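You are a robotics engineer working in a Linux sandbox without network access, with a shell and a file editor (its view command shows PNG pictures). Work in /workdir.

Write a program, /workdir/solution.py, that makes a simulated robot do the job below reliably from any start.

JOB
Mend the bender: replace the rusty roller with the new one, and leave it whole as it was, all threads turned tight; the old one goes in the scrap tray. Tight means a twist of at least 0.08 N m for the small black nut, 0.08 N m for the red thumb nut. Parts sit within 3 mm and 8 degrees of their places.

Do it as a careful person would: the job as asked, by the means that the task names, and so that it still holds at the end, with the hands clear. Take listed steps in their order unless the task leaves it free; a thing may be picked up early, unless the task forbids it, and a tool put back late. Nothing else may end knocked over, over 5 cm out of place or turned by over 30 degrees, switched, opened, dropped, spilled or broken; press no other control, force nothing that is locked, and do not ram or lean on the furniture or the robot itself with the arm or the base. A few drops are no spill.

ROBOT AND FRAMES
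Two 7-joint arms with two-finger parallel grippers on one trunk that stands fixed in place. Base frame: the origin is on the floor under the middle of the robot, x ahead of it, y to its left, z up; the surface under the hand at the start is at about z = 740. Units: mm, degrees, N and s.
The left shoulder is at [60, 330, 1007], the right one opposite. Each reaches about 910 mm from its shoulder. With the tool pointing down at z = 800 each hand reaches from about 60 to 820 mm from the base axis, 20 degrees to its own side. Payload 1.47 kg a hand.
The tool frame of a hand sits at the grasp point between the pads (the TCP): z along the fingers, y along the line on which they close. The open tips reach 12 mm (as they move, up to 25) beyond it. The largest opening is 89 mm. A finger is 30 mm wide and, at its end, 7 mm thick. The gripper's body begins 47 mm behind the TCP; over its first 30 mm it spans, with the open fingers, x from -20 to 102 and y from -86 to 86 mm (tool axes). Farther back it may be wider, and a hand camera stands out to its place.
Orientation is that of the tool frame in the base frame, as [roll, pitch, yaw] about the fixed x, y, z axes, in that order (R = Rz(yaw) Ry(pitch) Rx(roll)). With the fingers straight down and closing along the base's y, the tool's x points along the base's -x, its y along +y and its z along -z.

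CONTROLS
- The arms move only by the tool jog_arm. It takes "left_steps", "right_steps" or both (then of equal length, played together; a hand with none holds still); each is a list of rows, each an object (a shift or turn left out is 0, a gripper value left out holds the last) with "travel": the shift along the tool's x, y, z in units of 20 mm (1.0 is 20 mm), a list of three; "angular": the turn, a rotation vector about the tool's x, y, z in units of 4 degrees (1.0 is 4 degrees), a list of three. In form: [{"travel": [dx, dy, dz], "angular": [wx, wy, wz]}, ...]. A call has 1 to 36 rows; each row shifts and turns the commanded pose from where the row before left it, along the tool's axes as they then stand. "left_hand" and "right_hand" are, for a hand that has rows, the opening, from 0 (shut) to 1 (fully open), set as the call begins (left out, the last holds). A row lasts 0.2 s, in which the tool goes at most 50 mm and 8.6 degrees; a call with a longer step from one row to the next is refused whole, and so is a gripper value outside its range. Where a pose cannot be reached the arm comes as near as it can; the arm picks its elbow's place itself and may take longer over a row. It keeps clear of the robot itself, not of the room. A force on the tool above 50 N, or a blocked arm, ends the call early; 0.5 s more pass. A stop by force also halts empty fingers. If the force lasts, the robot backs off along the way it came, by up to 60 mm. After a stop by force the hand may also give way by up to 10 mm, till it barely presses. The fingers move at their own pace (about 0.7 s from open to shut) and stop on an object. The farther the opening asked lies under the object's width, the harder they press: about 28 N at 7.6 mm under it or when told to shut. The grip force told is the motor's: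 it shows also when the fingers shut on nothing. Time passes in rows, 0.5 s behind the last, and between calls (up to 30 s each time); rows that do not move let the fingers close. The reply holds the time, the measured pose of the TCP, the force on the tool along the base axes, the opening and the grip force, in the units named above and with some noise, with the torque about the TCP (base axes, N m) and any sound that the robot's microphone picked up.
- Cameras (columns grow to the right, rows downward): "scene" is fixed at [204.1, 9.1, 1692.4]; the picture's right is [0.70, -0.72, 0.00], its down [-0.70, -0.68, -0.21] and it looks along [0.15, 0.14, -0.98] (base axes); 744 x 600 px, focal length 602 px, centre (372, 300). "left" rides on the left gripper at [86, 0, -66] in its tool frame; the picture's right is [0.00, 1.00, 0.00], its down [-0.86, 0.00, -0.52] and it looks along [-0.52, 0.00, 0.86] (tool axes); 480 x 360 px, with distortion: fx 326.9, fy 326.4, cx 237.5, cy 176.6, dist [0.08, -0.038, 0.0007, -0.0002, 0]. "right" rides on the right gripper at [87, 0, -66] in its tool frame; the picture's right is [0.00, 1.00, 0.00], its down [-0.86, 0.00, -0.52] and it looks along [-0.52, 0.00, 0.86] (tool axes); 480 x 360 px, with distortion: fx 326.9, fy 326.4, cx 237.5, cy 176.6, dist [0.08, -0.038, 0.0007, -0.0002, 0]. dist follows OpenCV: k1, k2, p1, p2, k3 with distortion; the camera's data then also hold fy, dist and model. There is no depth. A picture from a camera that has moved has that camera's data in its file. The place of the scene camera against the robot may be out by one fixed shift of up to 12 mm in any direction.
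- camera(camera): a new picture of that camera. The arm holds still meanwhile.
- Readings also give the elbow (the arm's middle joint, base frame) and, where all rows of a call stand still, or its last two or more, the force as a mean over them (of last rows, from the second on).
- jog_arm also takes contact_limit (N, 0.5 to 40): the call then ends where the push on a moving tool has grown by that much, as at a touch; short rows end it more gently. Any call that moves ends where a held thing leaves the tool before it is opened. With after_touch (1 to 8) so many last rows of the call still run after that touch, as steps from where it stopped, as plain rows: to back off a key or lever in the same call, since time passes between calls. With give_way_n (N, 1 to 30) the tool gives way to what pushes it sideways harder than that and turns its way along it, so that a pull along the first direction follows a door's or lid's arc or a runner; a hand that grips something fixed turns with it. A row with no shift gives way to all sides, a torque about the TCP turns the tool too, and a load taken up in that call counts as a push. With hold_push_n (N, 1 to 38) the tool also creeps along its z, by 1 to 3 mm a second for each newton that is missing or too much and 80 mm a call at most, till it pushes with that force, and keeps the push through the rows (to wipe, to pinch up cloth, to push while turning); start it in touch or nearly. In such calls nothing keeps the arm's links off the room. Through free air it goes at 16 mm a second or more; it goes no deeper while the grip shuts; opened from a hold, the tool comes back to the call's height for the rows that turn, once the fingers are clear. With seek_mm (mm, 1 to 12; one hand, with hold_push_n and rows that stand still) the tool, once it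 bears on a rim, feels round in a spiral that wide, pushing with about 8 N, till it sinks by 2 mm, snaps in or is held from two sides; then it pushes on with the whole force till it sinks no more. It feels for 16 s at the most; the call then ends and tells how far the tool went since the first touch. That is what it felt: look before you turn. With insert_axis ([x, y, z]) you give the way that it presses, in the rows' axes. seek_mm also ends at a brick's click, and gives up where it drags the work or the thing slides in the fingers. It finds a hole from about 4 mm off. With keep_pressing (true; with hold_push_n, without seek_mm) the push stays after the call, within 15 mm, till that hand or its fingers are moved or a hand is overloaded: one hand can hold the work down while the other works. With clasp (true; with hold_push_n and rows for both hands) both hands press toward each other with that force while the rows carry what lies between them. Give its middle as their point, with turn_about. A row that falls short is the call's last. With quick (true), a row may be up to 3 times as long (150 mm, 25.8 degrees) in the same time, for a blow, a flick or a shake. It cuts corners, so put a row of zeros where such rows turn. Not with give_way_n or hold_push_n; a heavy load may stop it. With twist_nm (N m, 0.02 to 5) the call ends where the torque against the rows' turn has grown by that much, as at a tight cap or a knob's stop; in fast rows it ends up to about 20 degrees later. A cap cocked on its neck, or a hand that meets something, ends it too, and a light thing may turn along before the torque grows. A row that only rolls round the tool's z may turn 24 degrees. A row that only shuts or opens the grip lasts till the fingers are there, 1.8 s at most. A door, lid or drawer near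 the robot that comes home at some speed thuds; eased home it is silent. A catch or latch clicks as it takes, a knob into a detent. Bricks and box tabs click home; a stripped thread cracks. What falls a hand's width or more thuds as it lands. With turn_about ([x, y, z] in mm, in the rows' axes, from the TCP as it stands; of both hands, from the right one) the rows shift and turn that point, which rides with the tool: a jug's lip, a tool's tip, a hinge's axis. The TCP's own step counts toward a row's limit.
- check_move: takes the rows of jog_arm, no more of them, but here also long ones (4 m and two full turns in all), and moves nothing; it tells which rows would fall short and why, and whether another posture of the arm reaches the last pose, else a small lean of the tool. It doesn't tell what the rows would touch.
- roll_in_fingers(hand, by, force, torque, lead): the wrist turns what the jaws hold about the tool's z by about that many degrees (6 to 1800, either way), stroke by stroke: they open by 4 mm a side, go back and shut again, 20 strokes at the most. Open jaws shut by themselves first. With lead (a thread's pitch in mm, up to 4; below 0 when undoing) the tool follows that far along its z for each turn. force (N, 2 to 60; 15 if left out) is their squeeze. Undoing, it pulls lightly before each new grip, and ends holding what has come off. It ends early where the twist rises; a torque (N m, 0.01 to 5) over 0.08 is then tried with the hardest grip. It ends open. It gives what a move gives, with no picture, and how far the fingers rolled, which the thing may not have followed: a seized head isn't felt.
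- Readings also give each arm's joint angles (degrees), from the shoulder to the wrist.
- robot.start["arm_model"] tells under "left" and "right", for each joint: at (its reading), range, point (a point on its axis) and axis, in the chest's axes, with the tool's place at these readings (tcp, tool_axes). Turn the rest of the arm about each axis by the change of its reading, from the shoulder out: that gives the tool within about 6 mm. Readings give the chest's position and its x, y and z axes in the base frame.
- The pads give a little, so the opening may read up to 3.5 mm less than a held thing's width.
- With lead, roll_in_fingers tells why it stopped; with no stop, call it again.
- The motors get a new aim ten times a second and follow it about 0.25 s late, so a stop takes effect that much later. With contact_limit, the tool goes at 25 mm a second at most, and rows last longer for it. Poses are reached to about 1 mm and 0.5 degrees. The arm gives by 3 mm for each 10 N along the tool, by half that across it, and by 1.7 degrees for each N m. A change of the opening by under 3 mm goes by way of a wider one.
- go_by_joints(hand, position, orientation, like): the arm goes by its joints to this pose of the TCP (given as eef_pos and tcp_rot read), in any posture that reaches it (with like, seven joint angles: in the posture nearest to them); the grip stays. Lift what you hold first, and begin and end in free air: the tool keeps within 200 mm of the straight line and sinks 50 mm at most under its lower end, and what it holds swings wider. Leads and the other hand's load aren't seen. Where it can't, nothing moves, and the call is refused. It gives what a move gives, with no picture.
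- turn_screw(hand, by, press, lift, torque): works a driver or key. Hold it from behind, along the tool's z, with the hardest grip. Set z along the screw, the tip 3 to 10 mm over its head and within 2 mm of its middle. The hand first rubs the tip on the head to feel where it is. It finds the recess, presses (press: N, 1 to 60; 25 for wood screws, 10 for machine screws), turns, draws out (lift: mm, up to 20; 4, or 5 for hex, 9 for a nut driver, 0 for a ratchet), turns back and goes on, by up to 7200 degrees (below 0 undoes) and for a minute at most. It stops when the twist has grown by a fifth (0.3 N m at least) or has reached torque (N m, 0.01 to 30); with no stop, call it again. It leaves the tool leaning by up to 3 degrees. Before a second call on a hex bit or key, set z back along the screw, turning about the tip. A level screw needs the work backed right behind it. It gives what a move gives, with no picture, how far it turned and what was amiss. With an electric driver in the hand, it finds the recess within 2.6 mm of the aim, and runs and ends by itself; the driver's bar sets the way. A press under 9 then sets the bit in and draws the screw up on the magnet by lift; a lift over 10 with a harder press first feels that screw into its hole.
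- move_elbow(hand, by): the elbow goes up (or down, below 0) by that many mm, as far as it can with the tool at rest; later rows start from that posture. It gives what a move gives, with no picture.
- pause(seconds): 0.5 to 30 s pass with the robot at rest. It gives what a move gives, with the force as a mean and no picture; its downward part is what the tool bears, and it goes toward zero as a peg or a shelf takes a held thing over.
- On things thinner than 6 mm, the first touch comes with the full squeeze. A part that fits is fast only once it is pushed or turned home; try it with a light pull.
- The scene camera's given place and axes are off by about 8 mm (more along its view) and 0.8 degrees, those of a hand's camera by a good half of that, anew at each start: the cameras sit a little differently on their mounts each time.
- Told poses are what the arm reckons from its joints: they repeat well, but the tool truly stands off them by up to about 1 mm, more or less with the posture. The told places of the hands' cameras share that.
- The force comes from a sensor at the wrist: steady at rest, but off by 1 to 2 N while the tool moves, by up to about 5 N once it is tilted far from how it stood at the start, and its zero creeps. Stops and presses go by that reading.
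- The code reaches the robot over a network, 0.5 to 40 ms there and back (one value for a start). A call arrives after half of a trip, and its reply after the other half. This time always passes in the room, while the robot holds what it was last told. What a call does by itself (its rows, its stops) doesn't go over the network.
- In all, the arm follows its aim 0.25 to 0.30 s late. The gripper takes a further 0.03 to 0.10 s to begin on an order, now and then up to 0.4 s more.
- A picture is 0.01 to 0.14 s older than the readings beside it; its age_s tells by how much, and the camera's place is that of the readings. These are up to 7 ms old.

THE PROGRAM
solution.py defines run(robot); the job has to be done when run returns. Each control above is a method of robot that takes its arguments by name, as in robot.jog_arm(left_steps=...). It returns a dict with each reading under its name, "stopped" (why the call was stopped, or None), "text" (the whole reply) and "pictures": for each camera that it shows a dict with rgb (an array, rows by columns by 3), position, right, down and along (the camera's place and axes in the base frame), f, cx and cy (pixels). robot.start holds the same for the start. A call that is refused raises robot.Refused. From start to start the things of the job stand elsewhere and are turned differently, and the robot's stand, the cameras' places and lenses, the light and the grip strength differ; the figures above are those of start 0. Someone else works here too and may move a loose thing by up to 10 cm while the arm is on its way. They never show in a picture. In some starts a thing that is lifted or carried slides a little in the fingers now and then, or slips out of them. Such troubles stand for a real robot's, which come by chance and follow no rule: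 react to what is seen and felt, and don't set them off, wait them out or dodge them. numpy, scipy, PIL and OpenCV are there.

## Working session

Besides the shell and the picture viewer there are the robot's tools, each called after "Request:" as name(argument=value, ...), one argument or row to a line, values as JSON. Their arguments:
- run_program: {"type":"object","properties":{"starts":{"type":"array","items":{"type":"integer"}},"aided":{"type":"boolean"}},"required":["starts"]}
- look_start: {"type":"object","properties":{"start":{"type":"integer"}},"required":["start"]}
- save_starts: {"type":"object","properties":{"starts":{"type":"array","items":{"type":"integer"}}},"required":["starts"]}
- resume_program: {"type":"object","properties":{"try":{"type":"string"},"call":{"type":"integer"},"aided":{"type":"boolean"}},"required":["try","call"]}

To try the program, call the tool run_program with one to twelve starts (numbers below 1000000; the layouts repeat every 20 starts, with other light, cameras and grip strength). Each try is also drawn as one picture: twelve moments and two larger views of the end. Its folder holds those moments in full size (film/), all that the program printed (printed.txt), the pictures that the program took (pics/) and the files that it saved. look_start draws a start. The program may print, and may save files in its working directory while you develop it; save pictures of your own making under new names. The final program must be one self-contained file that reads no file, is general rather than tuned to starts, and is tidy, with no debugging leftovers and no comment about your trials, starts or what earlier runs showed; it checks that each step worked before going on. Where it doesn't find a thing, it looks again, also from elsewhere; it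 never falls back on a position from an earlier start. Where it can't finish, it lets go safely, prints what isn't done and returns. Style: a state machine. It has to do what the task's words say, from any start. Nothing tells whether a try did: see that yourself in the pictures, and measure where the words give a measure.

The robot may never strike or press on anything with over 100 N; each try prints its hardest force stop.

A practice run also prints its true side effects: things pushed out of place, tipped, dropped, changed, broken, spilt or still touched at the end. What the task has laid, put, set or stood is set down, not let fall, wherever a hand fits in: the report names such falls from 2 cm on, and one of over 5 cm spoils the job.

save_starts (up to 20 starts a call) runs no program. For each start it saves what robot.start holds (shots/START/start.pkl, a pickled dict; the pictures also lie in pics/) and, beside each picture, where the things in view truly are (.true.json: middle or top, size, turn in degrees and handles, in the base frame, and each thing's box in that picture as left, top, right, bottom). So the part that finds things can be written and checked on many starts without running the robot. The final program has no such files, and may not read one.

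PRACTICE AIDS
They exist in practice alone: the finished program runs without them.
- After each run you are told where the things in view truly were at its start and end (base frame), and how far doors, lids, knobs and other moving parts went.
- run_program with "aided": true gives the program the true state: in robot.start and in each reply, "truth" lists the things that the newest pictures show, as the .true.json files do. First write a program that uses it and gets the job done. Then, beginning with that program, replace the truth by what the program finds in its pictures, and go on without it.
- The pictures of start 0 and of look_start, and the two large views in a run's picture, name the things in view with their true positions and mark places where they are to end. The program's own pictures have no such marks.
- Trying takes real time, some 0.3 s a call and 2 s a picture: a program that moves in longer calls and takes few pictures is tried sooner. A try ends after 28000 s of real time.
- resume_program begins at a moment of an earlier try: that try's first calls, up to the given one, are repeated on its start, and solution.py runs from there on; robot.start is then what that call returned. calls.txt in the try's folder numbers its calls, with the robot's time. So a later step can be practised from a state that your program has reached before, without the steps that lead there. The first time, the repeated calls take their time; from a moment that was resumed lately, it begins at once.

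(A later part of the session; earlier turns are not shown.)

Request:
run_program(
  starts=[140,142,144,145,146,150,152,153,156,158,159,175],
  aided=true,
)

```text
start 140: the program ran to its end; ended at 650 s after 256 calls; force stops 0; side effects: none; picture: runs/038_start140/film.png
truly, at the start (base frame, mm): new roller middle [392.0, -86.0, 758.0], turned -131.0 degrees; brass guide roller middle [426.0, 103.0, 767.0], turned -90.0 degrees; brass guide roller middle [426.0, 37.0, 767.0], turned -90.0 degrees; crank middle [403.0, 35.0, 805.0], turned -90.0 degrees; white spacer middle [403.0, 70.0, 802.0], turned -90.0 degrees; small black nut middle [426.0, 103.0, 779.0], turned -90.0 degrees; small black nut middle [426.0, 37.0, 779.0], turned -90.0 degrees; red thumb nut middle [403.0, 70.0, 813.0], turned -90.0 degrees; rusty roller middle [403.0, 70.0, 778.0], turned -90.0 degrees; scrap top [349.0, 266.0, 744.0], turned -125.0 degrees; scrap tray middle [349.0, 266.0, 754.0], turned -125.0 degrees; pick carton middle [403.0, -240.0, 749.0], turned -82.0 degrees; wax tin middle [323.0, -250.0, 749.0], turned -90.0 degrees; knob carton middle [483.0, -250.0, 752.0], turned -96.0 degrees; pickup carton middle [568.0, -240.0, 753.0], turned -86.0 degrees; bender leaflet middle [700.0, 191.0, 873.0], turned -84.0 degrees
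truly, at the end (base frame, mm): new roller middle [403.0, 70.0, 778.0], turned -89.0 degrees; brass guide roller middle [426.0, 103.0, 767.0], turned -90.0 degrees; brass guide roller middle [426.0, 37.0, 767.0], turned -90.0 degrees; crank middle [403.0, 35.0, 805.0], turned -90.0 degrees; white spacer middle [403.0, 70.0, 802.0], turned 60.0 degrees; small black nut middle [426.0, 103.0, 779.0], turned -90.0 degrees; small black nut middle [426.0, 37.0, 779.0], turned -90.0 degrees; red thumb nut middle [403.0, 70.0, 813.0], turned -90.0 degrees; rusty roller middle [350.0, 265.0, 762.0], turned -116.0 degrees; scrap top [349.0, 266.0, 744.0], turned -125.0 degrees; scrap tray middle [349.0, 266.0, 754.0], turned -125.0 degrees; bender leaflet middle [700.0, 191.0, 873.0], turned -84.0 degrees
truly, parts that move: blue card box inner wall turns from 90 (shut) to 0 (open) degrees: 0 at the start, 0 to 0 on the way, 0 at the end; blue card box wall top turns from 90 (shut) to 0 (open) degrees: 0 at the start, 0 to 0 on the way, 0 at the end; blue card box front wall turns from 90 (shut) to 0 (open) degrees: -0 at the start, -0 to -0 on the way, -0 at the end
The bender is mended and the rusty roller is in the scrap tray.

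start 142: the program ran to its end; ended at 654 s after 253 calls; force stops 0; side effects: none; picture: runs/038_start142/film.png
truly, at the start (base frame, mm): new roller middle [536.0, -17.0, 758.0], turned 98.0 degrees; brass guide roller middle [426.0, 103.0, 767.0], turned -90.0 degrees; brass guide roller middle [426.0, 37.0, 767.0], turned -90.0 degrees; crank middle [403.0, 35.0, 805.0], turned -90.0 degrees; white spacer middle [403.0, 70.0, 802.0], turned -90.0 degrees; small black nut middle [426.0, 103.0, 779.0], turned -90.0 degrees; small black nut middle [426.0, 37.0, 779.0], turned -90.0 degrees; red thumb nut middle [403.0, 70.0, 813.0], turned -90.0 degrees; rusty roller middle [403.0, 70.0, 778.0], turned -90.0 degrees; scrap top [329.0, 254.0, 744.0], turned -68.0 degrees; knob carton middle [483.0, -250.0, 752.0], turned -96.0 degrees; pick carton middle [403.0, -240.0, 749.0], turned -82.0 degrees; pickup carton middle [568.0, -240.0, 753.0], turned -86.0 degrees; wax tin middle [323.0, -250.0, 749.0], turned -90.0 degrees; scrap tray middle [329.0, 254.0, 754.0], turned -68.0 degrees; blue card box inner wall middle [453.0, -371.0, 741.0], turned to 0.0 degrees (shut 90.0, open 0.0)
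truly, at the end (base frame, mm): new roller middle [403.0, 70.0, 778.0], turned 90.0 degrees; brass guide roller middle [426.0, 103.0, 767.0], turned -90.0 degrees; brass guide roller middle [426.0, 37.0, 767.0], turned -90.0 degrees; crank middle [403.0, 35.0, 805.0], turned -90.0 degrees; small black nut middle [426.0, 103.0, 779.0], turned -90.0 degrees; small black nut middle [426.0, 37.0, 779.0], turned -90.0 degrees; red thumb nut middle [403.0, 70.0, 813.0], turned -91.0 degrees; rusty roller middle [329.0, 254.0, 762.0], turned -115.0 degrees; scrap top [329.0, 254.0, 744.0], turned -68.0 degrees; scrap tray middle [329.0, 254.0, 754.0], turned -68.0 degrees; bender leaflet middle [703.0, 129.0, 873.0], turned -94.0 degrees
truly, parts that move: blue card box inner wall turns from 90 (shut) to 0 (open) degrees: 0 at the start, 0 to 0 on the way, 0 at the end
The bender is mended and the rusty roller is in the scrap tray.

start 144: the program ran to its end; ended at 745 s after 331 calls; force stops 0; side effects: none; picture: runs/038_start144/film.png
truly, at the start (base frame, mm): new roller middle [409.0, -29.0, 758.0], turned 178.0 degrees; brass guide roller middle [426.0, 153.0, 767.0], turned -90.0 degrees; brass guide roller middle [426.0, 87.0, 767.0], turned -90.0 degrees; crank middle [403.0, 86.0, 805.0], turned -90.0 degrees; white spacer middle [403.0, 120.0, 802.0], turned -90.0 degrees; small black nut middle [426.0, 153.0, 779.0], turned -90.0 degrees; small black nut middle [426.0, 87.0, 779.0], turned -90.0 degrees; red thumb nut middle [403.0, 120.0, 813.0], turned -90.0 degrees; rusty roller middle [403.0, 120.0, 778.0], turned -90.0 degrees; scrap top [457.0, 304.0, 744.0], turned -108.0 degrees; scrap tray middle [457.0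, 304.0, 754.0], turned -108.0 degrees; pickup carton middle [568.0, -190.0, 753.0], turned -86.0 degrees; knob carton middle [483.0, -200.0, 752.0], turned -96.0 degrees; bender leaflet middle [709.0, 162.0, 873.0], turned -76.0 degrees; blue card box inner wall middle [453.0, -321.0, 741.0], turned to 0.0 degrees (shut 90.0, open 0.0); blue card box left front ear middle [581.0, -381.0, 741.0], turned to -0.0 degrees (shut 90.0, open 0.0)
truly, at the end (base frame, mm): new roller middle [403.0, 120.0, 778.0], turned -180.0 degrees; brass guide roller middle [426.0, 153.0, 767.0], turned -90.0 degrees; brass guide roller middle [426.0, 87.0, 767.0], turned -90.0 degrees; crank middle [403.0, 85.0, 805.0], turned -90.0 degrees; white spacer middle [403.0, 120.0, 802.0], turned 121.0 degrees; small black nut middle [426.0, 153.0, 779.0], turned -90.0 degrees; small black nut middle [426.0, 87.0, 779.0], turned -90.0 degrees; red thumb nut middle [403.0, 120.0, 813.0], turned -16.0 degrees; rusty roller middle [457.0, 304.0, 762.0], turned -122.0 degrees; scrap top [457.0, 304.0, 744.0], turned -108.0 degrees; scrap tray middle [457.0, 304.0, 754.0], turned -108.0 degrees; bender leaflet middle [709.0, 162.0, 873.0], turned -76.0 degrees
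truly, parts that move: blue card box inner wall turns from 90 (shut) to 0 (open) degrees: 0 at the start, 0 to 0 on the way, 0 at the end; blue card box left front ear turns from 90 (shut) to 0 (open) degrees: -0 at the start, -0 to -0 on the way, -0 at the end
take: the fingers did not get round the white spacer
put_on: the red thumb nut has slid in the fingers
The bender is mended and the rusty roller is in the scrap tray.

start 145: the program ran to its end; ended at 669 s after 261 calls; force stops 0; side effects: none; picture: runs/038_start145/film.png
truly, at the start (base frame, mm): new roller middle [322.0, -108.0, 758.0], turned 178.0 degrees; brass guide roller middle [376.0, 53.0, 767.0], turned -90.0 degrees; brass guide roller middle [376.0, -13.0, 767.0], turned -90.0 degrees; crank middle [353.0, -14.0, 805.0], turned -90.0 degrees; white spacer middle [353.0, 20.0, 802.0], turned -90.0 degrees; small black nut middle [376.0, 53.0, 779.0], turned -90.0 degrees; small black nut middle [376.0, -13.0, 779.0], turned -90.0 degrees; red thumb nut middle [353.0, 20.0, 813.0], turned -90.0 degrees; rusty roller middle [353.0, 20.0, 778.0], turned -90.0 degrees; scrap top [403.0, 243.0, 744.0], turned -111.0 degrees; scrap tray middle [403.0, 243.0, 754.0], turned -111.0 degrees; bender leaflet middle [638.0, 4.0, 873.0], turned -104.0 degrees; pick carton middle [353.0, -290.0, 749.0], turned -82.0 degrees; knob carton middle [433.0, -300.0, 752.0], turned -96.0 degrees; pickup carton middle [518.0, -290.0, 753.0], turned -86.0 degrees
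truly, at the end (base frame, mm): new roller middle [353.0, 20.0, 778.0], turned 180.0 degrees; brass guide roller middle [376.0, 53.0, 767.0], turned -90.0 degrees; brass guide roller middle [376.0, -13.0, 767.0], turned -90.0 degrees; crank middle [353.0, -14.0, 805.0], turned -91.0 degrees; white spacer middle [353.0, 20.0, 802.0], turned -164.0 degrees; small black nut middle [376.0, 53.0, 779.0], turned -90.0 degrees; small black nut middle [376.0, -13.0, 779.0], turned -90.0 degrees; red thumb nut middle [353.0, 20.0, 813.0], turned -41.0 degrees; rusty roller middle [403.0, 244.0, 762.0], turned -121.0 degrees; scrap top [403.0, 243.0, 744.0], turned -111.0 degrees; scrap tray middle [403.0, 243.0, 754.0], turned -111.0 degrees; bender leaflet middle [638.0, 4.0, 873.0], turned -104.0 degrees
put_on: the arm fell short
The bender is mended and the rusty roller is in the scrap tray.

start 146: the program ran to its end; ended at 671 s after 284 calls; force stops 0; side effects: none; picture: runs/038_start146/film.png
truly, at the start (base frame, mm): new roller middle [335.0, -51.0, 758.0], turned -62.0 degrees; brass guide roller middle [376.0, 153.0, 767.0], turned -90.0 degrees; brass guide roller middle [376.0, 87.0, 767.0], turned -90.0 degrees; crank middle [353.0, 85.0, 805.0], turned -90.0 degrees; small black nut middle [376.0, 153.0, 779.0], turned -90.0 degrees; small black nut middle [376.0, 87.0, 779.0], turned -90.0 degrees; red thumb nut middle [353.0, 120.0, 813.0], turned -90.0 degrees; rusty roller middle [353.0, 120.0, 778.0], turned -90.0 degrees; scrap top [376.0, 305.0, 744.0], turned -109.0 degrees; pickup carton middle [518.0, -190.0, 753.0], turned -86.0 degrees; knob carton middle [433.0, -200.0, 752.0], turned -96.0 degrees; bender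 leaflet middle [661.0, 193.0, 873.0], turned -92.0 degrees; pick carton middle [353.0, -190.0, 749.0], turned -82.0 degrees; scrap tray middle [376.0, 305.0, 754.0], turned -109.0 degrees; wax tin middle [273.0, -200.0, 749.0], turned -90.0 degrees; blue card box inner wall middle [403.0, -321.0, 741.0], turned to 0.0 degrees (shut 90.0, open 0.0)
truly, at the end (base frame, mm): new roller middle [353.0, 120.0, 778.0], turned -90.0 degrees; brass guide roller middle [376.0, 153.0, 767.0], turned -90.0 degrees; brass guide roller middle [376.0, 87.0, 767.0], turned -90.0 degrees; crank middle [353.0, 85.0, 805.0], turned -91.0 degrees; small black nut middle [376.0, 153.0, 779.0], turned -90.0 degrees; small black nut middle [376.0, 87.0, 779.0], turned -90.0 degrees; red thumb nut middle [353.0, 120.0, 813.0], turned -61.0 degrees; rusty roller middle [376.0, 306.0, 762.0], turned -116.0 degrees; scrap top [376.0, 305.0, 744.0], turned -109.0 degrees; scrap tray middle [376.0, 305.0, 754.0], turned -109.0 degrees; bender leaflet middle [661.0, 193.0, 873.0], turned -92.0 degrees
truly, parts that move: blue card box inner wall turns from 90 (shut) to 0 (open) degrees: 0 at the start, 0 to 0 on the way, 0 at the end; blue card box wall top turns from 90 (shut) to 0 (open) degrees: 0 at the start, 0 to 0 on the way, 0 at the end; blue card box front wall turns from 90 (shut) to 0 (open) degrees: -0 at the start, -0 to -0 on the way, -0 at the end
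The bender is mended and the rusty roller is in the scrap tray.

start 150: the program ran to its end; ended at 655 s after 259 calls; force stops 0; side effects: none; picture: runs/038_start150/film.png
truly, at the start (base frame, mm): new roller middle [553.0, 51.0, 758.0], turned -75.0 degrees; brass guide roller middle [476.0, 53.0, 767.0], turned -90.0 degrees; brass guide roller middle [476.0, -13.0, 767.0], turned -90.0 degrees; crank middle [453.0, -14.0, 805.0], turned -90.0 degrees; white spacer middle [453.0, 20.0, 802.0], turned -90.0 degrees; small black nut middle [476.0, 53.0, 779.0], turned -90.0 degrees; small black nut middle [476.0, -13.0, 779.0], turned -90.0 degrees; red thumb nut middle [453.0, 20.0, 813.0], turned -90.0 degrees; rusty roller middle [453.0, 20.0, 778.0], turned -90.0 degrees; scrap top [456.0, 249.0, 744.0], turned -109.0 degrees; scrap tray middle [456.0, 249.0, 754.0], turned -109.0 degrees; bender leaflet middle [719.0, 161.0, 873.0], turned -98.0 degrees; wax tin middle [373.0, -300.0, 749.0], turned -90.0 degrees; pick carton middle [453.0, -290.0, 749.0], turned -82.0 degrees; knob carton middle [533.0, -300.0, 752.0], turned -96.0 degrees
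truly, at the end (base frame, mm): new roller middle [453.0, 20.0, 778.0], turned -90.0 degrees; brass guide roller middle [476.0, 53.0, 767.0], turned -90.0 degrees; brass guide roller middle [476.0, -13.0, 767.0], turned -90.0 degrees; crank middle [452.0, -14.0, 805.0], turned -91.0 degrees; small black nut middle [476.0, 53.0, 779.0], turned -90.0 degrees; small black nut middle [476.0, -13.0, 779.0], turned -90.0 degrees; red thumb nut middle [453.0, 20.0, 813.0], turned -121.0 degrees; rusty roller middle [456.0, 249.0, 762.0], turned -124.0 degrees; scrap top [456.0, 249.0, 744.0], turned -109.0 degrees; scrap tray middle [456.0, 249.0, 754.0], turned -109.0 degrees; bender leaflet middle [719.0, 161.0, 873.0], turned -98.0 degrees
truly, parts that move: blue card box inner wall turns from 90 (shut) to 0 (open) degrees: 0 at the start, 0 to 0 on the way, 0 at the end; blue card box wall top turns from 90 (shut) to 0 (open) degrees: 0 at the start, 0 to 0 on the way, 0 at the end; blue card box front wall turns from 90 (shut) to 0 (open) degrees: -0 at the start, -0 to -0 on the way, -0 at the end
The bender is mended and the rusty roller is in the scrap tray.

start 152: the program ran to its end; ended at 731 s after 292 calls; force stops 0; side effects: none; picture: runs/038_start152/film.png
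truly, at the start (base frame, mm): new roller middle [293.0, -115.0, 758.0], turned -124.0 degrees; brass guide roller middle [376.0, 53.0, 767.0], turned -90.0 degrees; brass guide roller middle [376.0, -13.0, 767.0], turned -90.0 degrees; crank middle [353.0, -14.0, 805.0], turned -90.0 degrees; white spacer middle [353.0, 20.0, 802.0], turned -90.0 degrees; small black nut middle [376.0, 53.0, 779.0], turned -90.0 degrees; small black nut middle [376.0, -13.0, 779.0], turned -90.0 degrees; red thumb nut middle [353.0, 20.0, 813.0], turned -90.0 degrees; rusty roller middle [353.0, 20.0, 778.0], turned -90.0 degrees; scrap top [386.0, 224.0, 744.0], turned -114.0 degrees; scrap tray middle [386.0, 224.0, 754.0], turned -114.0 degrees; knob carton middle [433.0, -300.0, 752.0], turned -96.0 degrees; bender leaflet middle [658.0, 130.0, 873.0], turned -92.0 degrees; pickup carton middle [518.0, -290.0, 753.0], turned -86.0 degrees; pick carton middle [353.0, -290.0, 749.0], turned -82.0 degrees; wax tin middle [273.0, -300.0, 749.0], turned -90.0 degrees
truly, at the end (base frame, mm): new roller middle [353.0, 20.0, 778.0], turned -90.0 degrees; brass guide roller middle [376.0, 53.0, 767.0], turned -90.0 degrees; brass guide roller middle [376.0, -13.0, 767.0], turned -90.0 degrees; crank middle [354.0, -14.0, 805.0], turned -90.0 degrees; white spacer middle [353.0, 20.0, 802.0], turned 70.0 degrees; small black nut middle [376.0, 53.0, 779.0], turned -90.0 degrees; small black nut middle [376.0, -13.0, 779.0], turned -90.0 degrees; red thumb nut middle [353.0, 20.0, 813.0], turned -1.0 degrees; rusty roller middle [386.0, 224.0, 762.0], turned -120.0 degrees; scrap top [386.0, 224.0, 744.0], turned -114.0 degrees; scrap tray middle [386.0, 224.0, 754.0], turned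 -114.0 degrees; bender leaflet middle [658.0, 130.0, 873.0], turned -92.0 degrees
truly, parts that move: blue card box inner wall turns from 90 (shut) to 0 (open) degrees: 0 at the start, 0 to 0 on the way, 0 at the end; blue card box wall top turns from 90 (shut) to 0 (open) degrees: 0 at the start, 0 to 0 on the way, 0 at the end
take: the fingers did not get round the white spacer
The bender is mended and the rusty roller is in the scrap tray.

start 153: the program ran to its end; ended at 671 s after 274 calls; force stops 0; side effects: none; picture: runs/038_start153/film.png
truly, at the start (base frame, mm): new roller middle [298.0, 164.0, 758.0], turned 148.0 degrees; brass guide roller middle [426.0, 103.0, 767.0], turned -90.0 degrees; brass guide roller middle [426.0, 37.0, 767.0], turned -90.0 degrees; crank middle [403.0, 36.0, 805.0], turned -90.0 degrees; white spacer middle [403.0, 70.0, 802.0], turned -90.0 degrees; small black nut middle [426.0, 103.0, 779.0], turned -90.0 degrees; small black nut middle [426.0, 37.0, 779.0], turned -90.0 degrees; red thumb nut middle [403.0, 70.0, 813.0], turned -90.0 degrees; rusty roller middle [403.0, 70.0, 778.0], turned -90.0 degrees; scrap top [436.0, 294.0, 744.0], turned -118.0 degrees; scrap tray middle [436.0, 294.0, 754.0], turned -118.0 degrees; pick carton middle [403.0, -240.0, 749.0], turned -82.0 degrees; wax tin middle [323.0, -250.0, 749.0], turned -90.0 degrees; knob carton middle [483.0, -250.0, 752.0], turned -96.0 degrees; pickup carton middle [568.0, -240.0, 753.0], turned -86.0 degrees
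truly, at the end (base frame, mm): new roller middle [403.0, 70.0, 778.0], turned -180.0 degrees; brass guide roller middle [426.0, 103.0, 767.0], turned -90.0 degrees; brass guide roller middle [426.0, 37.0, 767.0], turned -90.0 degrees; crank middle [403.0, 36.0, 805.0], turned -90.0 degrees; white spacer middle [403.0, 70.0, 802.0], turned 90.0 degrees; small black nut middle [426.0, 103.0, 779.0], turned -90.0 degrees; small black nut middle [426.0, 37.0, 779.0], turned -90.0 degrees; red thumb nut middle [403.0, 70.0, 813.0], turned -91.0 degrees; rusty roller middle [436.0, 294.0, 762.0], turned -121.0 degrees; scrap top [436.0, 294.0, 744.0], turned -118.0 degrees; scrap tray middle [436.0, 294.0, 754.0], turned -118.0 degrees; bender leaflet middle [727.0, 140.0, 873.0], turned -81.0 degrees
The bender is mended and the rusty roller is in the scrap tray.

start 156: the program ran to its end; ended at 721 s after 319 calls; force stops 0; side effects: none; picture: runs/038_start156/film.png
truly, at the start (base frame, mm): new roller middle [288.0, -41.0, 758.0], turned 117.0 degrees; brass guide roller middle [376.0, 103.0, 767.0], turned -90.0 degrees; brass guide roller middle [376.0, 37.0, 767.0], turned -90.0 degrees; crank middle [353.0, 36.0, 805.0], turned -90.0 degrees; small black nut middle [376.0, 103.0, 779.0], turned -90.0 degrees; small black nut middle [376.0, 37.0, 779.0], turned -90.0 degrees; red thumb nut middle [353.0, 70.0, 813.0], turned -90.0 degrees; rusty roller middle [353.0, 70.0, 778.0], turned -90.0 degrees; scrap top [364.0, 298.0, 744.0], turned -99.0 degrees; scrap tray middle [364.0, 298.0, 754.0], turned -99.0 degrees; bender leaflet middle [676.0, 216.0, 873.0], turned -100.0 degrees; pick carton middle [353.0, -240.0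, 749.0], turned -82.0 degrees; knob carton middle [433.0, -250.0, 752.0], turned -96.0 degrees; pickup carton middle [518.0, -240.0, 753.0], turned -86.0 degrees; wax tin middle [273.0, -250.0, 749.0], turned -90.0 degrees
truly, at the end (base frame, mm): new roller middle [353.0, 70.0, 778.0], turned 90.0 degrees; brass guide roller middle [376.0, 103.0, 767.0], turned -90.0 degrees; brass guide roller middle [376.0, 37.0, 767.0], turned -90.0 degrees; crank middle [353.0, 35.0, 805.0], turned -91.0 degrees; small black nut middle [376.0, 103.0, 779.0], turned -90.0 degrees; small black nut middle [376.0, 37.0, 779.0], turned -90.0 degrees; red thumb nut middle [353.0, 70.0, 813.0], turned 149.0 degrees; rusty roller middle [363.0, 299.0, 762.0], turned -115.0 degrees; scrap top [364.0, 298.0, 744.0], turned -99.0 degrees; scrap tray middle [364.0, 298.0, 754.0], turned -99.0 degrees; bender leaflet middle [676.0, 216.0, 873.0], turned -100.0 degrees
truly, parts that move: blue card box inner wall turns from 90 (shut) to 0 (open) degrees: 0 at the start, 0 to 0 on the way, 0 at the end; blue card box wall top turns from 90 (shut) to 0 (open) degrees: 0 at the start, 0 to 0 on the way, 0 at the end
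lift: stopped in row 7 (right hand): the force on the tool changed by as much as was asked
put_on: the red thumb nut has slid in the fingers
The bender is mended and the rusty roller is in the scrap tray.

start 158: the program ran to its end; ended at 635 s after 258 calls; force stops 0; side effects: none; picture: runs/038_start158/film.png
truly, at the start (base frame, mm): new roller middle [501.0, -9.0, 758.0], turned -2.0 degrees; brass guide roller middle [376.0, 53.0, 767.0], turned -90.0 degrees; brass guide roller middle [376.0, -13.0, 767.0], turned -90.0 degrees; crank middle [353.0, -14.0, 805.0], turned -90.0 degrees; white spacer middle [353.0, 20.0, 802.0], turned -90.0 degrees; small black nut middle [376.0, 53.0, 779.0], turned -90.0 degrees; small black nut middle [376.0, -13.0, 779.0], turned -90.0 degrees; red thumb nut middle [353.0, 20.0, 813.0], turned -90.0 degrees; rusty roller middle [353.0, 20.0, 778.0], turned -90.0 degrees; scrap top [397.0, 221.0, 744.0], turned -87.0 degrees; scrap tray middle [397.0, 221.0, 754.0], turned -87.0 degrees; bender leaflet middle [640.0, 91.0, 873.0], turned -89.0 degrees; pick carton middle [353.0, -290.0, 749.0], turned -82.0 degrees; knob carton middle [433.0, -300.0, 752.0], turned -96.0 degrees; wax tin middle [273.0, -300.0, 749.0], turned -90.0 degrees; pickup carton middle [518.0, -290.0, 753.0], turned -86.0 degrees
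truly, at the end (base frame, mm): new roller middle [353.0, 20.0, 778.0], turned 0.0 degrees; brass guide roller middle [376.0, 53.0, 767.0], turned -90.0 degrees; brass guide roller middle [376.0, -13.0, 767.0], turned -90.0 degrees; crank middle [353.0, -14.0, 805.0], turned -90.0 degrees; white spacer middle [353.0, 20.0, 802.0], turned 120.0 degrees; small black nut middle [376.0, 53.0, 779.0], turned -90.0 degrees; small black nut middle [376.0, -13.0, 779.0], turned -90.0 degrees; red thumb nut middle [353.0, 20.0, 813.0], turned -61.0 degrees; rusty roller middle [395.0, 221.0, 762.0], turned -121.0 degrees; scrap top [397.0, 221.0, 744.0], turned -87.0 degrees; scrap tray middle [397.0, 221.0, 754.0], turned -87.0 degrees; bender leaflet middle [640.0, 91.0, 873.0], turned -89.0 degrees
The bender is mended and the rusty roller is in the scrap tray.

start 159: the program ran to its end; ended at 688 s after 294 calls; force stops 0; side effects: none; picture: runs/038_start159/film.png
truly, at the start (base frame, mm): new roller middle [434.0, -142.0, 758.0], turned -20.0 degrees; brass guide roller middle [376.0, 53.0, 767.0], turned -90.0 degrees; brass guide roller middle [376.0, -13.0, 767.0], turned -90.0 degrees; crank middle [353.0, -14.0, 805.0], turned -90.0 degrees; white spacer middle [353.0, 20.0, 802.0], turned -90.0 degrees; small black nut middle [376.0, 53.0, 779.0], turned -90.0 degrees; small black nut middle [376.0, -13.0, 779.0], turned -90.0 degrees; red thumb nut middle [353.0, 20.0, 813.0], turned -90.0 degrees; rusty roller middle [353.0, 20.0, 778.0], turned -90.0 degrees; scrap top [307.0, 205.0, 744.0], turned -108.0 degrees; scrap tray middle [307.0, 205.0, 754.0], turned -108.0 degrees; pick carton middle [353.0, -290.0, 749.0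], turned -82.0 degrees; knob carton middle [433.0, -300.0, 752.0], turned -96.0 degrees; pickup carton middle [518.0, -290.0, 753.0], turned -86.0 degrees; bender leaflet middle [638.0, 96.0, 873.0], turned -100.0 degrees; blue card box inner wall middle [403.0, -421.0, 741.0], turned to 0.0 degrees (shut 90.0, open 0.0)
truly, at the end (base frame, mm): new roller middle [353.0, 20.0, 778.0], turned 1.0 degrees; brass guide roller middle [376.0, 53.0, 767.0], turned -90.0 degrees; brass guide roller middle [376.0, -13.0, 767.0], turned -90.0 degrees; crank middle [353.0, -14.0, 805.0], turned -90.0 degrees; white spacer middle [353.0, 20.0, 802.0], turned 149.0 degrees; small black nut middle [376.0, 53.0, 779.0], turned -90.0 degrees; small black nut middle [376.0, -13.0, 779.0], turned -90.0 degrees; red thumb nut middle [353.0, 20.0, 813.0], turned -1.0 degrees; rusty roller middle [305.0, 205.0, 762.0], turned -115.0 degrees; scrap top [307.0, 205.0, 744.0], turned -108.0 degrees; scrap tray middle [307.0, 205.0, 754.0], turned -108.0 degrees; bender leaflet middle [638.0, 96.0, 873.0], turned -100.0 degrees
truly, parts that move: blue card box inner wall turns from 90 (shut) to 0 (open) degrees: 0 at the start, 0 to 0 on the way, 0 at the end
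put_on: the crank has slid in the fingers
The bender is mended and the rusty roller is in the scrap tray.

start 175: the program ran to its end; ended at 717 s after 304 calls; force stops 0; side effects: none; picture: runs/038_start175/film.png
truly, at the start (base frame, mm): new roller middle [717.0, -107.0, 758.0], turned -160.0 degrees; brass guide roller middle [576.0, 53.0, 767.0], turned -90.0 degrees; brass guide roller middle [576.0, -13.0, 767.0], turned -90.0 degrees; crank middle [553.0, -15.0, 805.0], turned -90.0 degrees; white spacer middle [553.0, 20.0, 802.0], turned -90.0 degrees; small black nut middle [576.0, 53.0, 779.0], turned -90.0 degrees; small black nut middle [576.0, -13.0, 779.0], turned -90.0 degrees; red thumb nut middle [553.0, 20.0, 813.0], turned -90.0 degrees; rusty roller middle [553.0, 20.0, 778.0], turned -90.0 degrees; scrap top [615.0, 260.0, 744.0], turned -87.0 degrees; wax tin middle [473.0, -300.0, 749.0], turned -90.0 degrees; pick carton middle [553.0, -290.0, 749.0], turned -82.0 degrees; knob carton middle [633.0, -300.0, 752.0], turned -96.0 degrees; scrap tray middle [615.0, 260.0, 754.0], turned -87.0 degrees; pickup carton middle [718.0, -290.0, 753.0], turned -86.0 degrees; blue card box inner wall middle [603.0, -421.0, 741.0], turned to 0.0 degrees (shut 90.0, open 0.0)
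truly, at the end (base frame, mm): new roller middle [553.0, 20.0, 778.0], turned -180.0 degrees; brass guide roller middle [576.0, 53.0, 767.0], turned -90.0 degrees; brass guide roller middle [576.0, -13.0, 767.0], turned -90.0 degrees; crank middle [553.0, -14.0, 805.0], turned -90.0 degrees; white spacer middle [553.0, 20.0, 802.0], turned 66.0 degrees; small black nut middle [576.0, 53.0, 779.0], turned -90.0 degrees; small black nut middle [576.0, -13.0, 779.0], turned -90.0 degrees; red thumb nut middle [553.0, 20.0, 813.0], turned -77.0 degrees; rusty roller middle [609.0, 254.0, 762.0], turned -133.0 degrees; scrap top [615.0, 260.0, 744.0], turned -87.0 degrees; scrap tray middle [615.0, 260.0, 754.0], turned -87.0 degrees; bender leaflet middle [869.0, 75.0, 873.0], turned -86.0 degrees
truly, parts that move: blue card box inner wall turns from 90 (shut) to 0 (open) degrees: 0 at the start, 0 to 0 on the way, 0 at the end; blue card box wall top turns from 90 (shut) to 0 (open) degrees: 0 at the start, 0 to 0 on the way, 0 at the end
lift: stopped in row 9 (right hand): the force on the tool changed by as much as was asked
The bender is mended and the rusty roller is in the scrap tray.
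```

```bash
cd /workdir && cat > dev/pre.sh <<'EOF'
# usage: pre.sh run pattern before after
grep -m1 -B$3 -A$4 "$2" runs/$1/out.txt | sed -e 's/stopped in row \([0-9]*\) (right hand): the /r\1 /' -e "s/'//g" -e 's/  */ /g' -e 's/\[right hand out of reach.*//' -e 's/force on the tool changed by as much.*/TOUCH/' | grep -v "#[0-9]* move 0" | cut -c1-170
EOF
sh dev/pre.sh 038_start144 '!! take' 14 3; echo; sh dev/pre.sh 038_start152 '!! take' 14 3; echo; sh dev/pre.sh 038_start145 '!! put_on' 10 12; echo; sh dev/pre.sh 038_start156 '!! lift' 12 14; echo; sh dev/pre.sh 038_start175 '!! lift' 12 14
```

```text
 seen_on_post crank [403.91 119.61 786.53] yaw -89.8 tilt 2.7 q 0.57
STATE take white spacer cpu 20
 #194 jog_ 1 t438 [403.5 100.7 857.7 -90.1 -0.3 0. ] F [0.1, 0.1, -0.1] Mz -0.02 op 40.3 J7 -34.1 
 #195 jog_ 4 t439 [520.3 68.1 857.8 -90. -0.2 0. ] F [-0.2, 0.3, 0.1] Mz -0.03 op 40.3 J7 -45.2 
 #196 jog_ 4 t441 [520. 67.5 810.5 -90. 0. -0.1] F [0.0, 0.1, 0.0] Mz -0.01 op 35.7 J7 -44.6 {right_hand: 0.4} 
 #197 pic 37
 settle white spacer [520.35 67.74 739.8 ] yaw -45.1 tilt 0.0 q 0.89
 #198 jog_ 1 t442 [519.8 67.5 805. -90. 0. -0.2] F [0.1, 0.0, -0.1] Mz -0.03 op 35.7 J7 -44.5 
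 TRUTH white spacer [508.0, 15.0, 745.0] 76.0 tilt 0 [740.0, 750.0]
 #199 jog_ 10 t444 [520.1 68. 766.9 -90. 0. -0.1] F [-0.1, 0.1, 0.0] Mz -0.01 op 35.7 J7 -44.0 {contact_limit: 5} 
 TRUTH white spacer [505.0, 2.0, 745.0] 77.0 tilt 0 [740.0, 750.0]
 #200 jog_ 1 t445 [520. 68. 766.8 -90. 0. -0.1] F [0.0, 0.1, 0.1] Mz -0.01 op 0.0 J7 -44.0 {right_hand: 0.0} 
 #201 jog_ 1 t447 [520.1 68. 766.8 -90. 0. -0.1] F [0.0, 0.1, 0.1] Mz -0.01 op 36.1 J7 -44.0 {right_hand: 0.4} 
!! take: the fingers did not get round the white spacer
STATE recover white spacer cpu 20
 #202 jog_ 24 t452 [519.7 67.9 860.7 -90. 0. -0.1] F [0.1, 0.2, -0.1] Mz -0.02 op 36.1 J7 -44.9 {contact_limit: 10} 
 #203 jog_ 11 t455 [ 520.2 68.1 1074.3 -90. 0.1 -0.1] F [0.2, 0.0, -0.2] Mz -0.02 op 36.1 J7 -46.1 

 look_at_post [353.22 19.49 740.2 ] yaw 0.1 tilt 0.0
 seen_on_post crank [353.49 19.46 786.66] yaw -89.2 tilt 2.3 q 0.57
STATE take white spacer cpu 21
 #188 jog_ 1 t452 [354. -0.8 857.5 -89.6 0.2 0.1] F [0.2, 0.2, -0.6] Mz -0.02 op 39.6 J7 -41.5 
 #189 jog_ 4 t454 [472.4 58.4 857.8 -89.7 0. -0.3] F [0.3, 0.1, -0.7] Mz -0.02 op 39.6 J7 -42.6 
 #190 jog_ 4 t455 [471.9 58.4 811.2 -89.7 0. -0.3] F [0.1, 0.4, -0.8] Mz -0.02 op 35.6 J7 -41.7 {right_hand: 0.4} 
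 #191 pic 37
 settle white spacer [471.86 58.26 740.2 ] yaw -89.8 tilt 0.0 q 0.86
 #192 jog_ 1 t456 [471.5 58. 807. -89.7 -0.1 -0.3] F [0.3, 0.0, -0.6] Mz -0.02 op 35.6 J7 -41.6 
 #193 jog_ 10 t458 [471.5 57.8 767.6 -89.7 0. -0.3] F [0.3, 0.3, -0.6] Mz -0.02 op 35.6 J7 -40.8 {contact_limit: 5} 
 TRUTH white spacer [490.0, 156.0, 745.0] 27.0 tilt 0 [740.0, 750.0]
 #194 jog_ 1 t460 [471.5 57.8 767.7 -89.7 0. -0.3] F [0.3, 0.3, -0.8] Mz -0.02 op 0.0 J7 -40.8 {right_hand: 0.0} 
 #195 jog_ 1 t461 [471.5 57.8 767.6 -89.7 0. -0.3] F [0.4, 0.3, -0.7] Mz -0.02 op 36.0 J7 -40.8 {right_hand: 0.4} 
!! take: the fingers did not get round the white spacer
STATE recover white spacer cpu 21
 #196 jog_ 24 t466 [471.2 58.2 861.6 -89.7 -0.1 -0.3] F [0.1, 0.3, -0.8] Mz -0.03 op 36.0 J7 -42.4 {contact_limit: 10} 
 #197 jog_ 11 t469 [ 471.4 59. 1074.6 -89.7 0. -0.3] F [0.4, 0.5, -1.0] Mz -0.02 op 36.0 J7 -43.9 

 look_at_post [353.58 19.97 739.8 ] yaw -0.1 tilt 0.0
 seen_in_hand red thumb nut [ 0.01 0.95 26. ] (was [ 0.02 0.74 26. ]) q 0.87
 #212 jog_ 6 t458 [352.7 20.8 847.4 -90.5 -0. -0.2] F [-0.2, -0.1, -0.5] Mz -0.01 op 26.9 J7 -35.4 
 TRUTH red thumb nut [353.0, 21.0, 828.0] -1.0 tilt 0 [822.0, 835.0]
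 #213 jog_ 7 t460 [352.7 20.6 843.3 -90.5 -0. -0.2] F [-0.1, -0.7, 0.2] Mz 0.0 op 26.9 J7 -35.1 {give_way_n: 1, contact_limit: 7} r7 TOUCH
 TRUTH red thumb nut [353.0, 21.0, 824.0] -1.0 tilt 0 [817.0, 830.0]
 #214 jog_ 4 t461 [352.5 19.9 840.8 -90.5 -0.1 -0.2] F [5.4, -6.3, 2.9] Mz -0.03 op 26.9 J7 -34.9 {give_way_n: 1, contact_limit: 11} 
 TRUTH red thumb nut [353.0, 21.0, 821.0] -1.0 tilt 0 [814.0, 828.0]
 #215 jog_ 2 t462 [353. 19.5 838.4 -90.5 0. -0.3] F [0.5, -2.8, -0.6] Mz -0.01 op 26.9 J7 -34.8 
 TRUTH red thumb nut [353.0, 20.0, 819.0] -1.0 tilt 0 [813.0, 826.0]
!! put_on: the arm fell short
STATE recover red thumb nut cpu 22
 #216 jog_ 5 t463 [353. 19.9 838.7 -90.5 0. -0.2] F [-0.2, -1.2, -0.3] Mz 0.0 op 26.9 J7 -35.0 {contact_limit: 10} r2 TOUCH
 #217 jog_ 1 t464 [353.5 20.4 838.9 -90.5 0. -0.2] F [0.1, -0.5, -0.3] Mz 0.0 op 41.3 J7 -34.9 {right_hand: 0.47} 
 #218 jog_ 6 t466 [353.1 20.5 859.6 -90.5 0. -0.2] F [-0.3, -0.5, -0.6] Mz 0.01 op 41.3 J7 -36.2 {contact_limit: 10} 
 #219 jog_ 11 t469 [ 353.1 19.4 1075.1 -90.5 -0.1 -0.1] F [-0.2, -0.3, -0.5] Mz -0.01 op 41.3 J7 -41.1 
 #220 go_b 0 t470 [ 369.2 -18.6 1112.3 -115. -1.4 0.3] F [-0.5, -0.5, -0.4] Mz 0.0 op 41.3 J7 -20.4 
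STATE search red thumb nut cpu 22
 #222 jog_ 1 t472 [ 369.1 -18.1 1111.9 -114.8 -1.4 0.2] F [-0.5, 0.0, -0.4] Mz 0.0 op 88.3 J7 -20.5 {right_hand: 1.0} 
 #224 jog_ 14 t475 [343.8 15.9 895.2 -30.3 -0.3 -0.3] F [-0.5, 0.1, -0.7] Mz 0.0 op 88.3 J7 -98.7 
 #225 pic 44
 look_at_post [353.69 20.19 739.8 ] yaw 0.0 tilt 0.0

 #116 jog_ 4 t319 [353. 70.6 857.6 -90.2 0. 0. ] F [-0.4, 0.1, -0.1] Mz -0.01 op 40.5 J7 -36.3 
 #117 jog_ 3 t320 [352.6 70.3 842.4 -90.2 -0.1 -0. ] F [-0.3, 0.0, -0.2] Mz 0.01 op 28.6 J7 -36.2 {right_hand: 0.32} 
 #118 pic 25
 look_at_post [352.22 70.06 740. ] yaw -0.2 tilt 0.0
 seen_on_post rusty roller [352.02 70.67 760.62] yaw -90.2 tilt 0.0 q 0.69
 #119 jog_ 1 t321 [352.7 70.5 837.7 -90.2 -0.1 -0. ] F [-0.2, -0.1, 0.3] Mz 0.0 op 28.6 J7 -36.2 
 #120 jog_ 7 t323 [352.5 70.4 811.6 -90.2 0. -0.1] F [-0.3, 0.0, 0.3] Mz 0.0 op 28.6 J7 -36.2 {contact_limit: 5} 
 #121 jog_ 1 t324 [352.3 70.3 812.6 -90.2 0. -0.1] F [-0.7, 0.0, 0.2] Mz -0.01 op 13.9 J7 -36.1 {right_hand: 0.0} 
 #122 pic 26
 seen_in_hand rusty roller [ 0.15 0.18 52.6 ] (was [-0.15 -0. 52.6 ]) q 0.57
STATE lift rusty roller cpu 17
 #123 jog_ 15 t326 [352.3 70.2 826.9 -90.2 0. -0.1] F [0.2, 0.3, -0.2] Mz -0.02 op 8.2 J7 -36.0 {contact_limit: 15} r7 TOUCH
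!! lift: r7 TOUCH
STATE recover rusty roller cpu 17
 #124 jog_ 1 t327 [352.4 70.2 827. -90.1 -0. -0.1] F [-0.2, 0.0, -0.3] Mz 0.0 op 27.5 J7 -36.1 {right_hand: 0.32} 
 #125 jog_ 9 t329 [352.2 70.4 860.8 -90.1 -0. -0.1] F [-0.1, 0.2, -0.2] Mz -0.01 op 27.5 J7 -36.0 {contact_limit: 10} 
 #126 jog_ 11 t332 [ 351.7 70.8 1074.4 -90.2 -0. -0.1] F [0.3, 0.5, -0.2] Mz 0.0 op 27.5 J7 -35.8 
 #127 go_b 0 t333 [ 369.5 -19.3 1111.2 -114.9 -1.5 0.3] F [-0.3, 0.3, 0.2] Mz 0.0 op 27.5 J7 -20.3 
STATE search rusty roller cpu 17
 #129 jog_ 1 t335 [ 369. -18.3 1111.2 -114.9 -1.4 0.4] F [-0.4, 0.2, -0.1] Mz 0.01 op 88.4 J7 -20.2 {right_hand: 1.0} 
 #131 jog_ 14 t339 [342.7 65.7 896.4 -30.3 0.2 -0.3] F [-0.1, 0.3, -0.2] Mz 0.0 op 88.4 J7 -93.0 
 #132 pic 27
 look_at_post [352.31 70.05 740. ] yaw -0.0 tilt 0.0
 seen_on_post rusty roller [352.12 70.42 760.18] yaw -91.9 tilt 0.0 q 0.77
STATE take rusty roller cpu 22

 #120 jog_ 6 t341 [553.6 19.4 859.1 -89.6 0.1 0.2] F [-0.5, -0.1, -0.1] Mz 0.0 op 39.6 J7 -50.5 
 #121 jog_ 3 t343 [553.9 19.9 842.4 -89.6 0.1 0.1] F [-0.3, -0.5, -0.4] Mz 0.01 op 28.4 J7 -50.2 {right_hand: 0.32} 
 #122 pic 25
 look_at_post [553.63 19.82 739.9 ] yaw 0.1 tilt 0.0
 seen_on_post rusty roller [553.81 20.49 760.9 ] yaw -87.8 tilt 0.0 q 0.57
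 #123 jog_ 1 t344 [553.3 20.2 837.9 -87.8 -0. 0.2] F [0.0, 0.2, -0.6] Mz 0.0 op 28.4 J7 -51.7 
 #124 jog_ 7 t346 [553.2 19.6 812.2 -87.8 0.1 0.1] F [-0.3, -0.4, -0.7] Mz 0.0 op 28.4 J7 -51.3 {contact_limit: 5} 
 #125 jog_ 1 t348 [553.4 19.9 812.5 -87.8 -0. 0.2] F [-0.8, -0.2, -0.7] Mz 0.01 op 14.0 J7 -51.3 {right_hand: 0.0} 
 #126 pic 26
 seen_in_hand rusty roller [-0.68 0.28 52.6 ] (was [-0.27 0. 52.6 ]) q 0.33
STATE lift rusty roller cpu 17
 #127 jog_ 15 t350 [553.3 19.8 836.2 -87.9 -0. 0.2] F [-0.7, -0.3, -0.8] Mz 0.0 op 5.6 J7 -51.6 {contact_limit: 15} r9 TOUCH
!! lift: r9 TOUCH
STATE recover rusty roller cpu 17
 #128 jog_ 1 t351 [553.7 19.9 836.7 -87.9 -0. 0.2] F [-0.1, 0.0, -0.7] Mz -0.01 op 28.4 J7 -51.6 {right_hand: 0.32} 
 #129 jog_ 6 t353 [553.4 19.7 860.5 -87.9 -0. 0.2] F [-0.2, 0.1, -0.4] Mz 0.0 op 28.4 J7 -51.9 {contact_limit: 10} 
 #130 jog_ 11 t356 [ 553. 19.9 1074. -87.8 0.1 0.2] F [-0.2, -0.2, -0.4] Mz -0.01 op 28.4 J7 -53.2 
 #131 go_b 0 t357 [ 368.8 -18.4 1111.5 -114.9 -1.6 0.4] F [-0.7, 0.0, 0.0] Mz 0.0 op 28.4 J7 -20.9 
STATE search rusty roller cpu 17
 #133 jog_ 1 t359 [ 369.1 -19.1 1111.1 -114.8 -1.6 0.3] F [-0.1, 0.0, -0.3] Mz 0.0 op 88.7 J7 -21.1 {right_hand: 1.0} 
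 #135 jog_ 14 t363 [543.1 15.7 896.4 -30.2 -0.1 0. ] F [-0.5, -0.2, -0.3] Mz 0.0 op 88.7 J7 -110.6 
 #136 pic 27
 look_at_post [553.93 19.92 739.9 ] yaw 0.1 tilt 0.0
 seen_on_post rusty roller [553.57 19.76 760.29] yaw -90.8 tilt 0.0 q 0.62
STATE take rusty roller cpu 23
```

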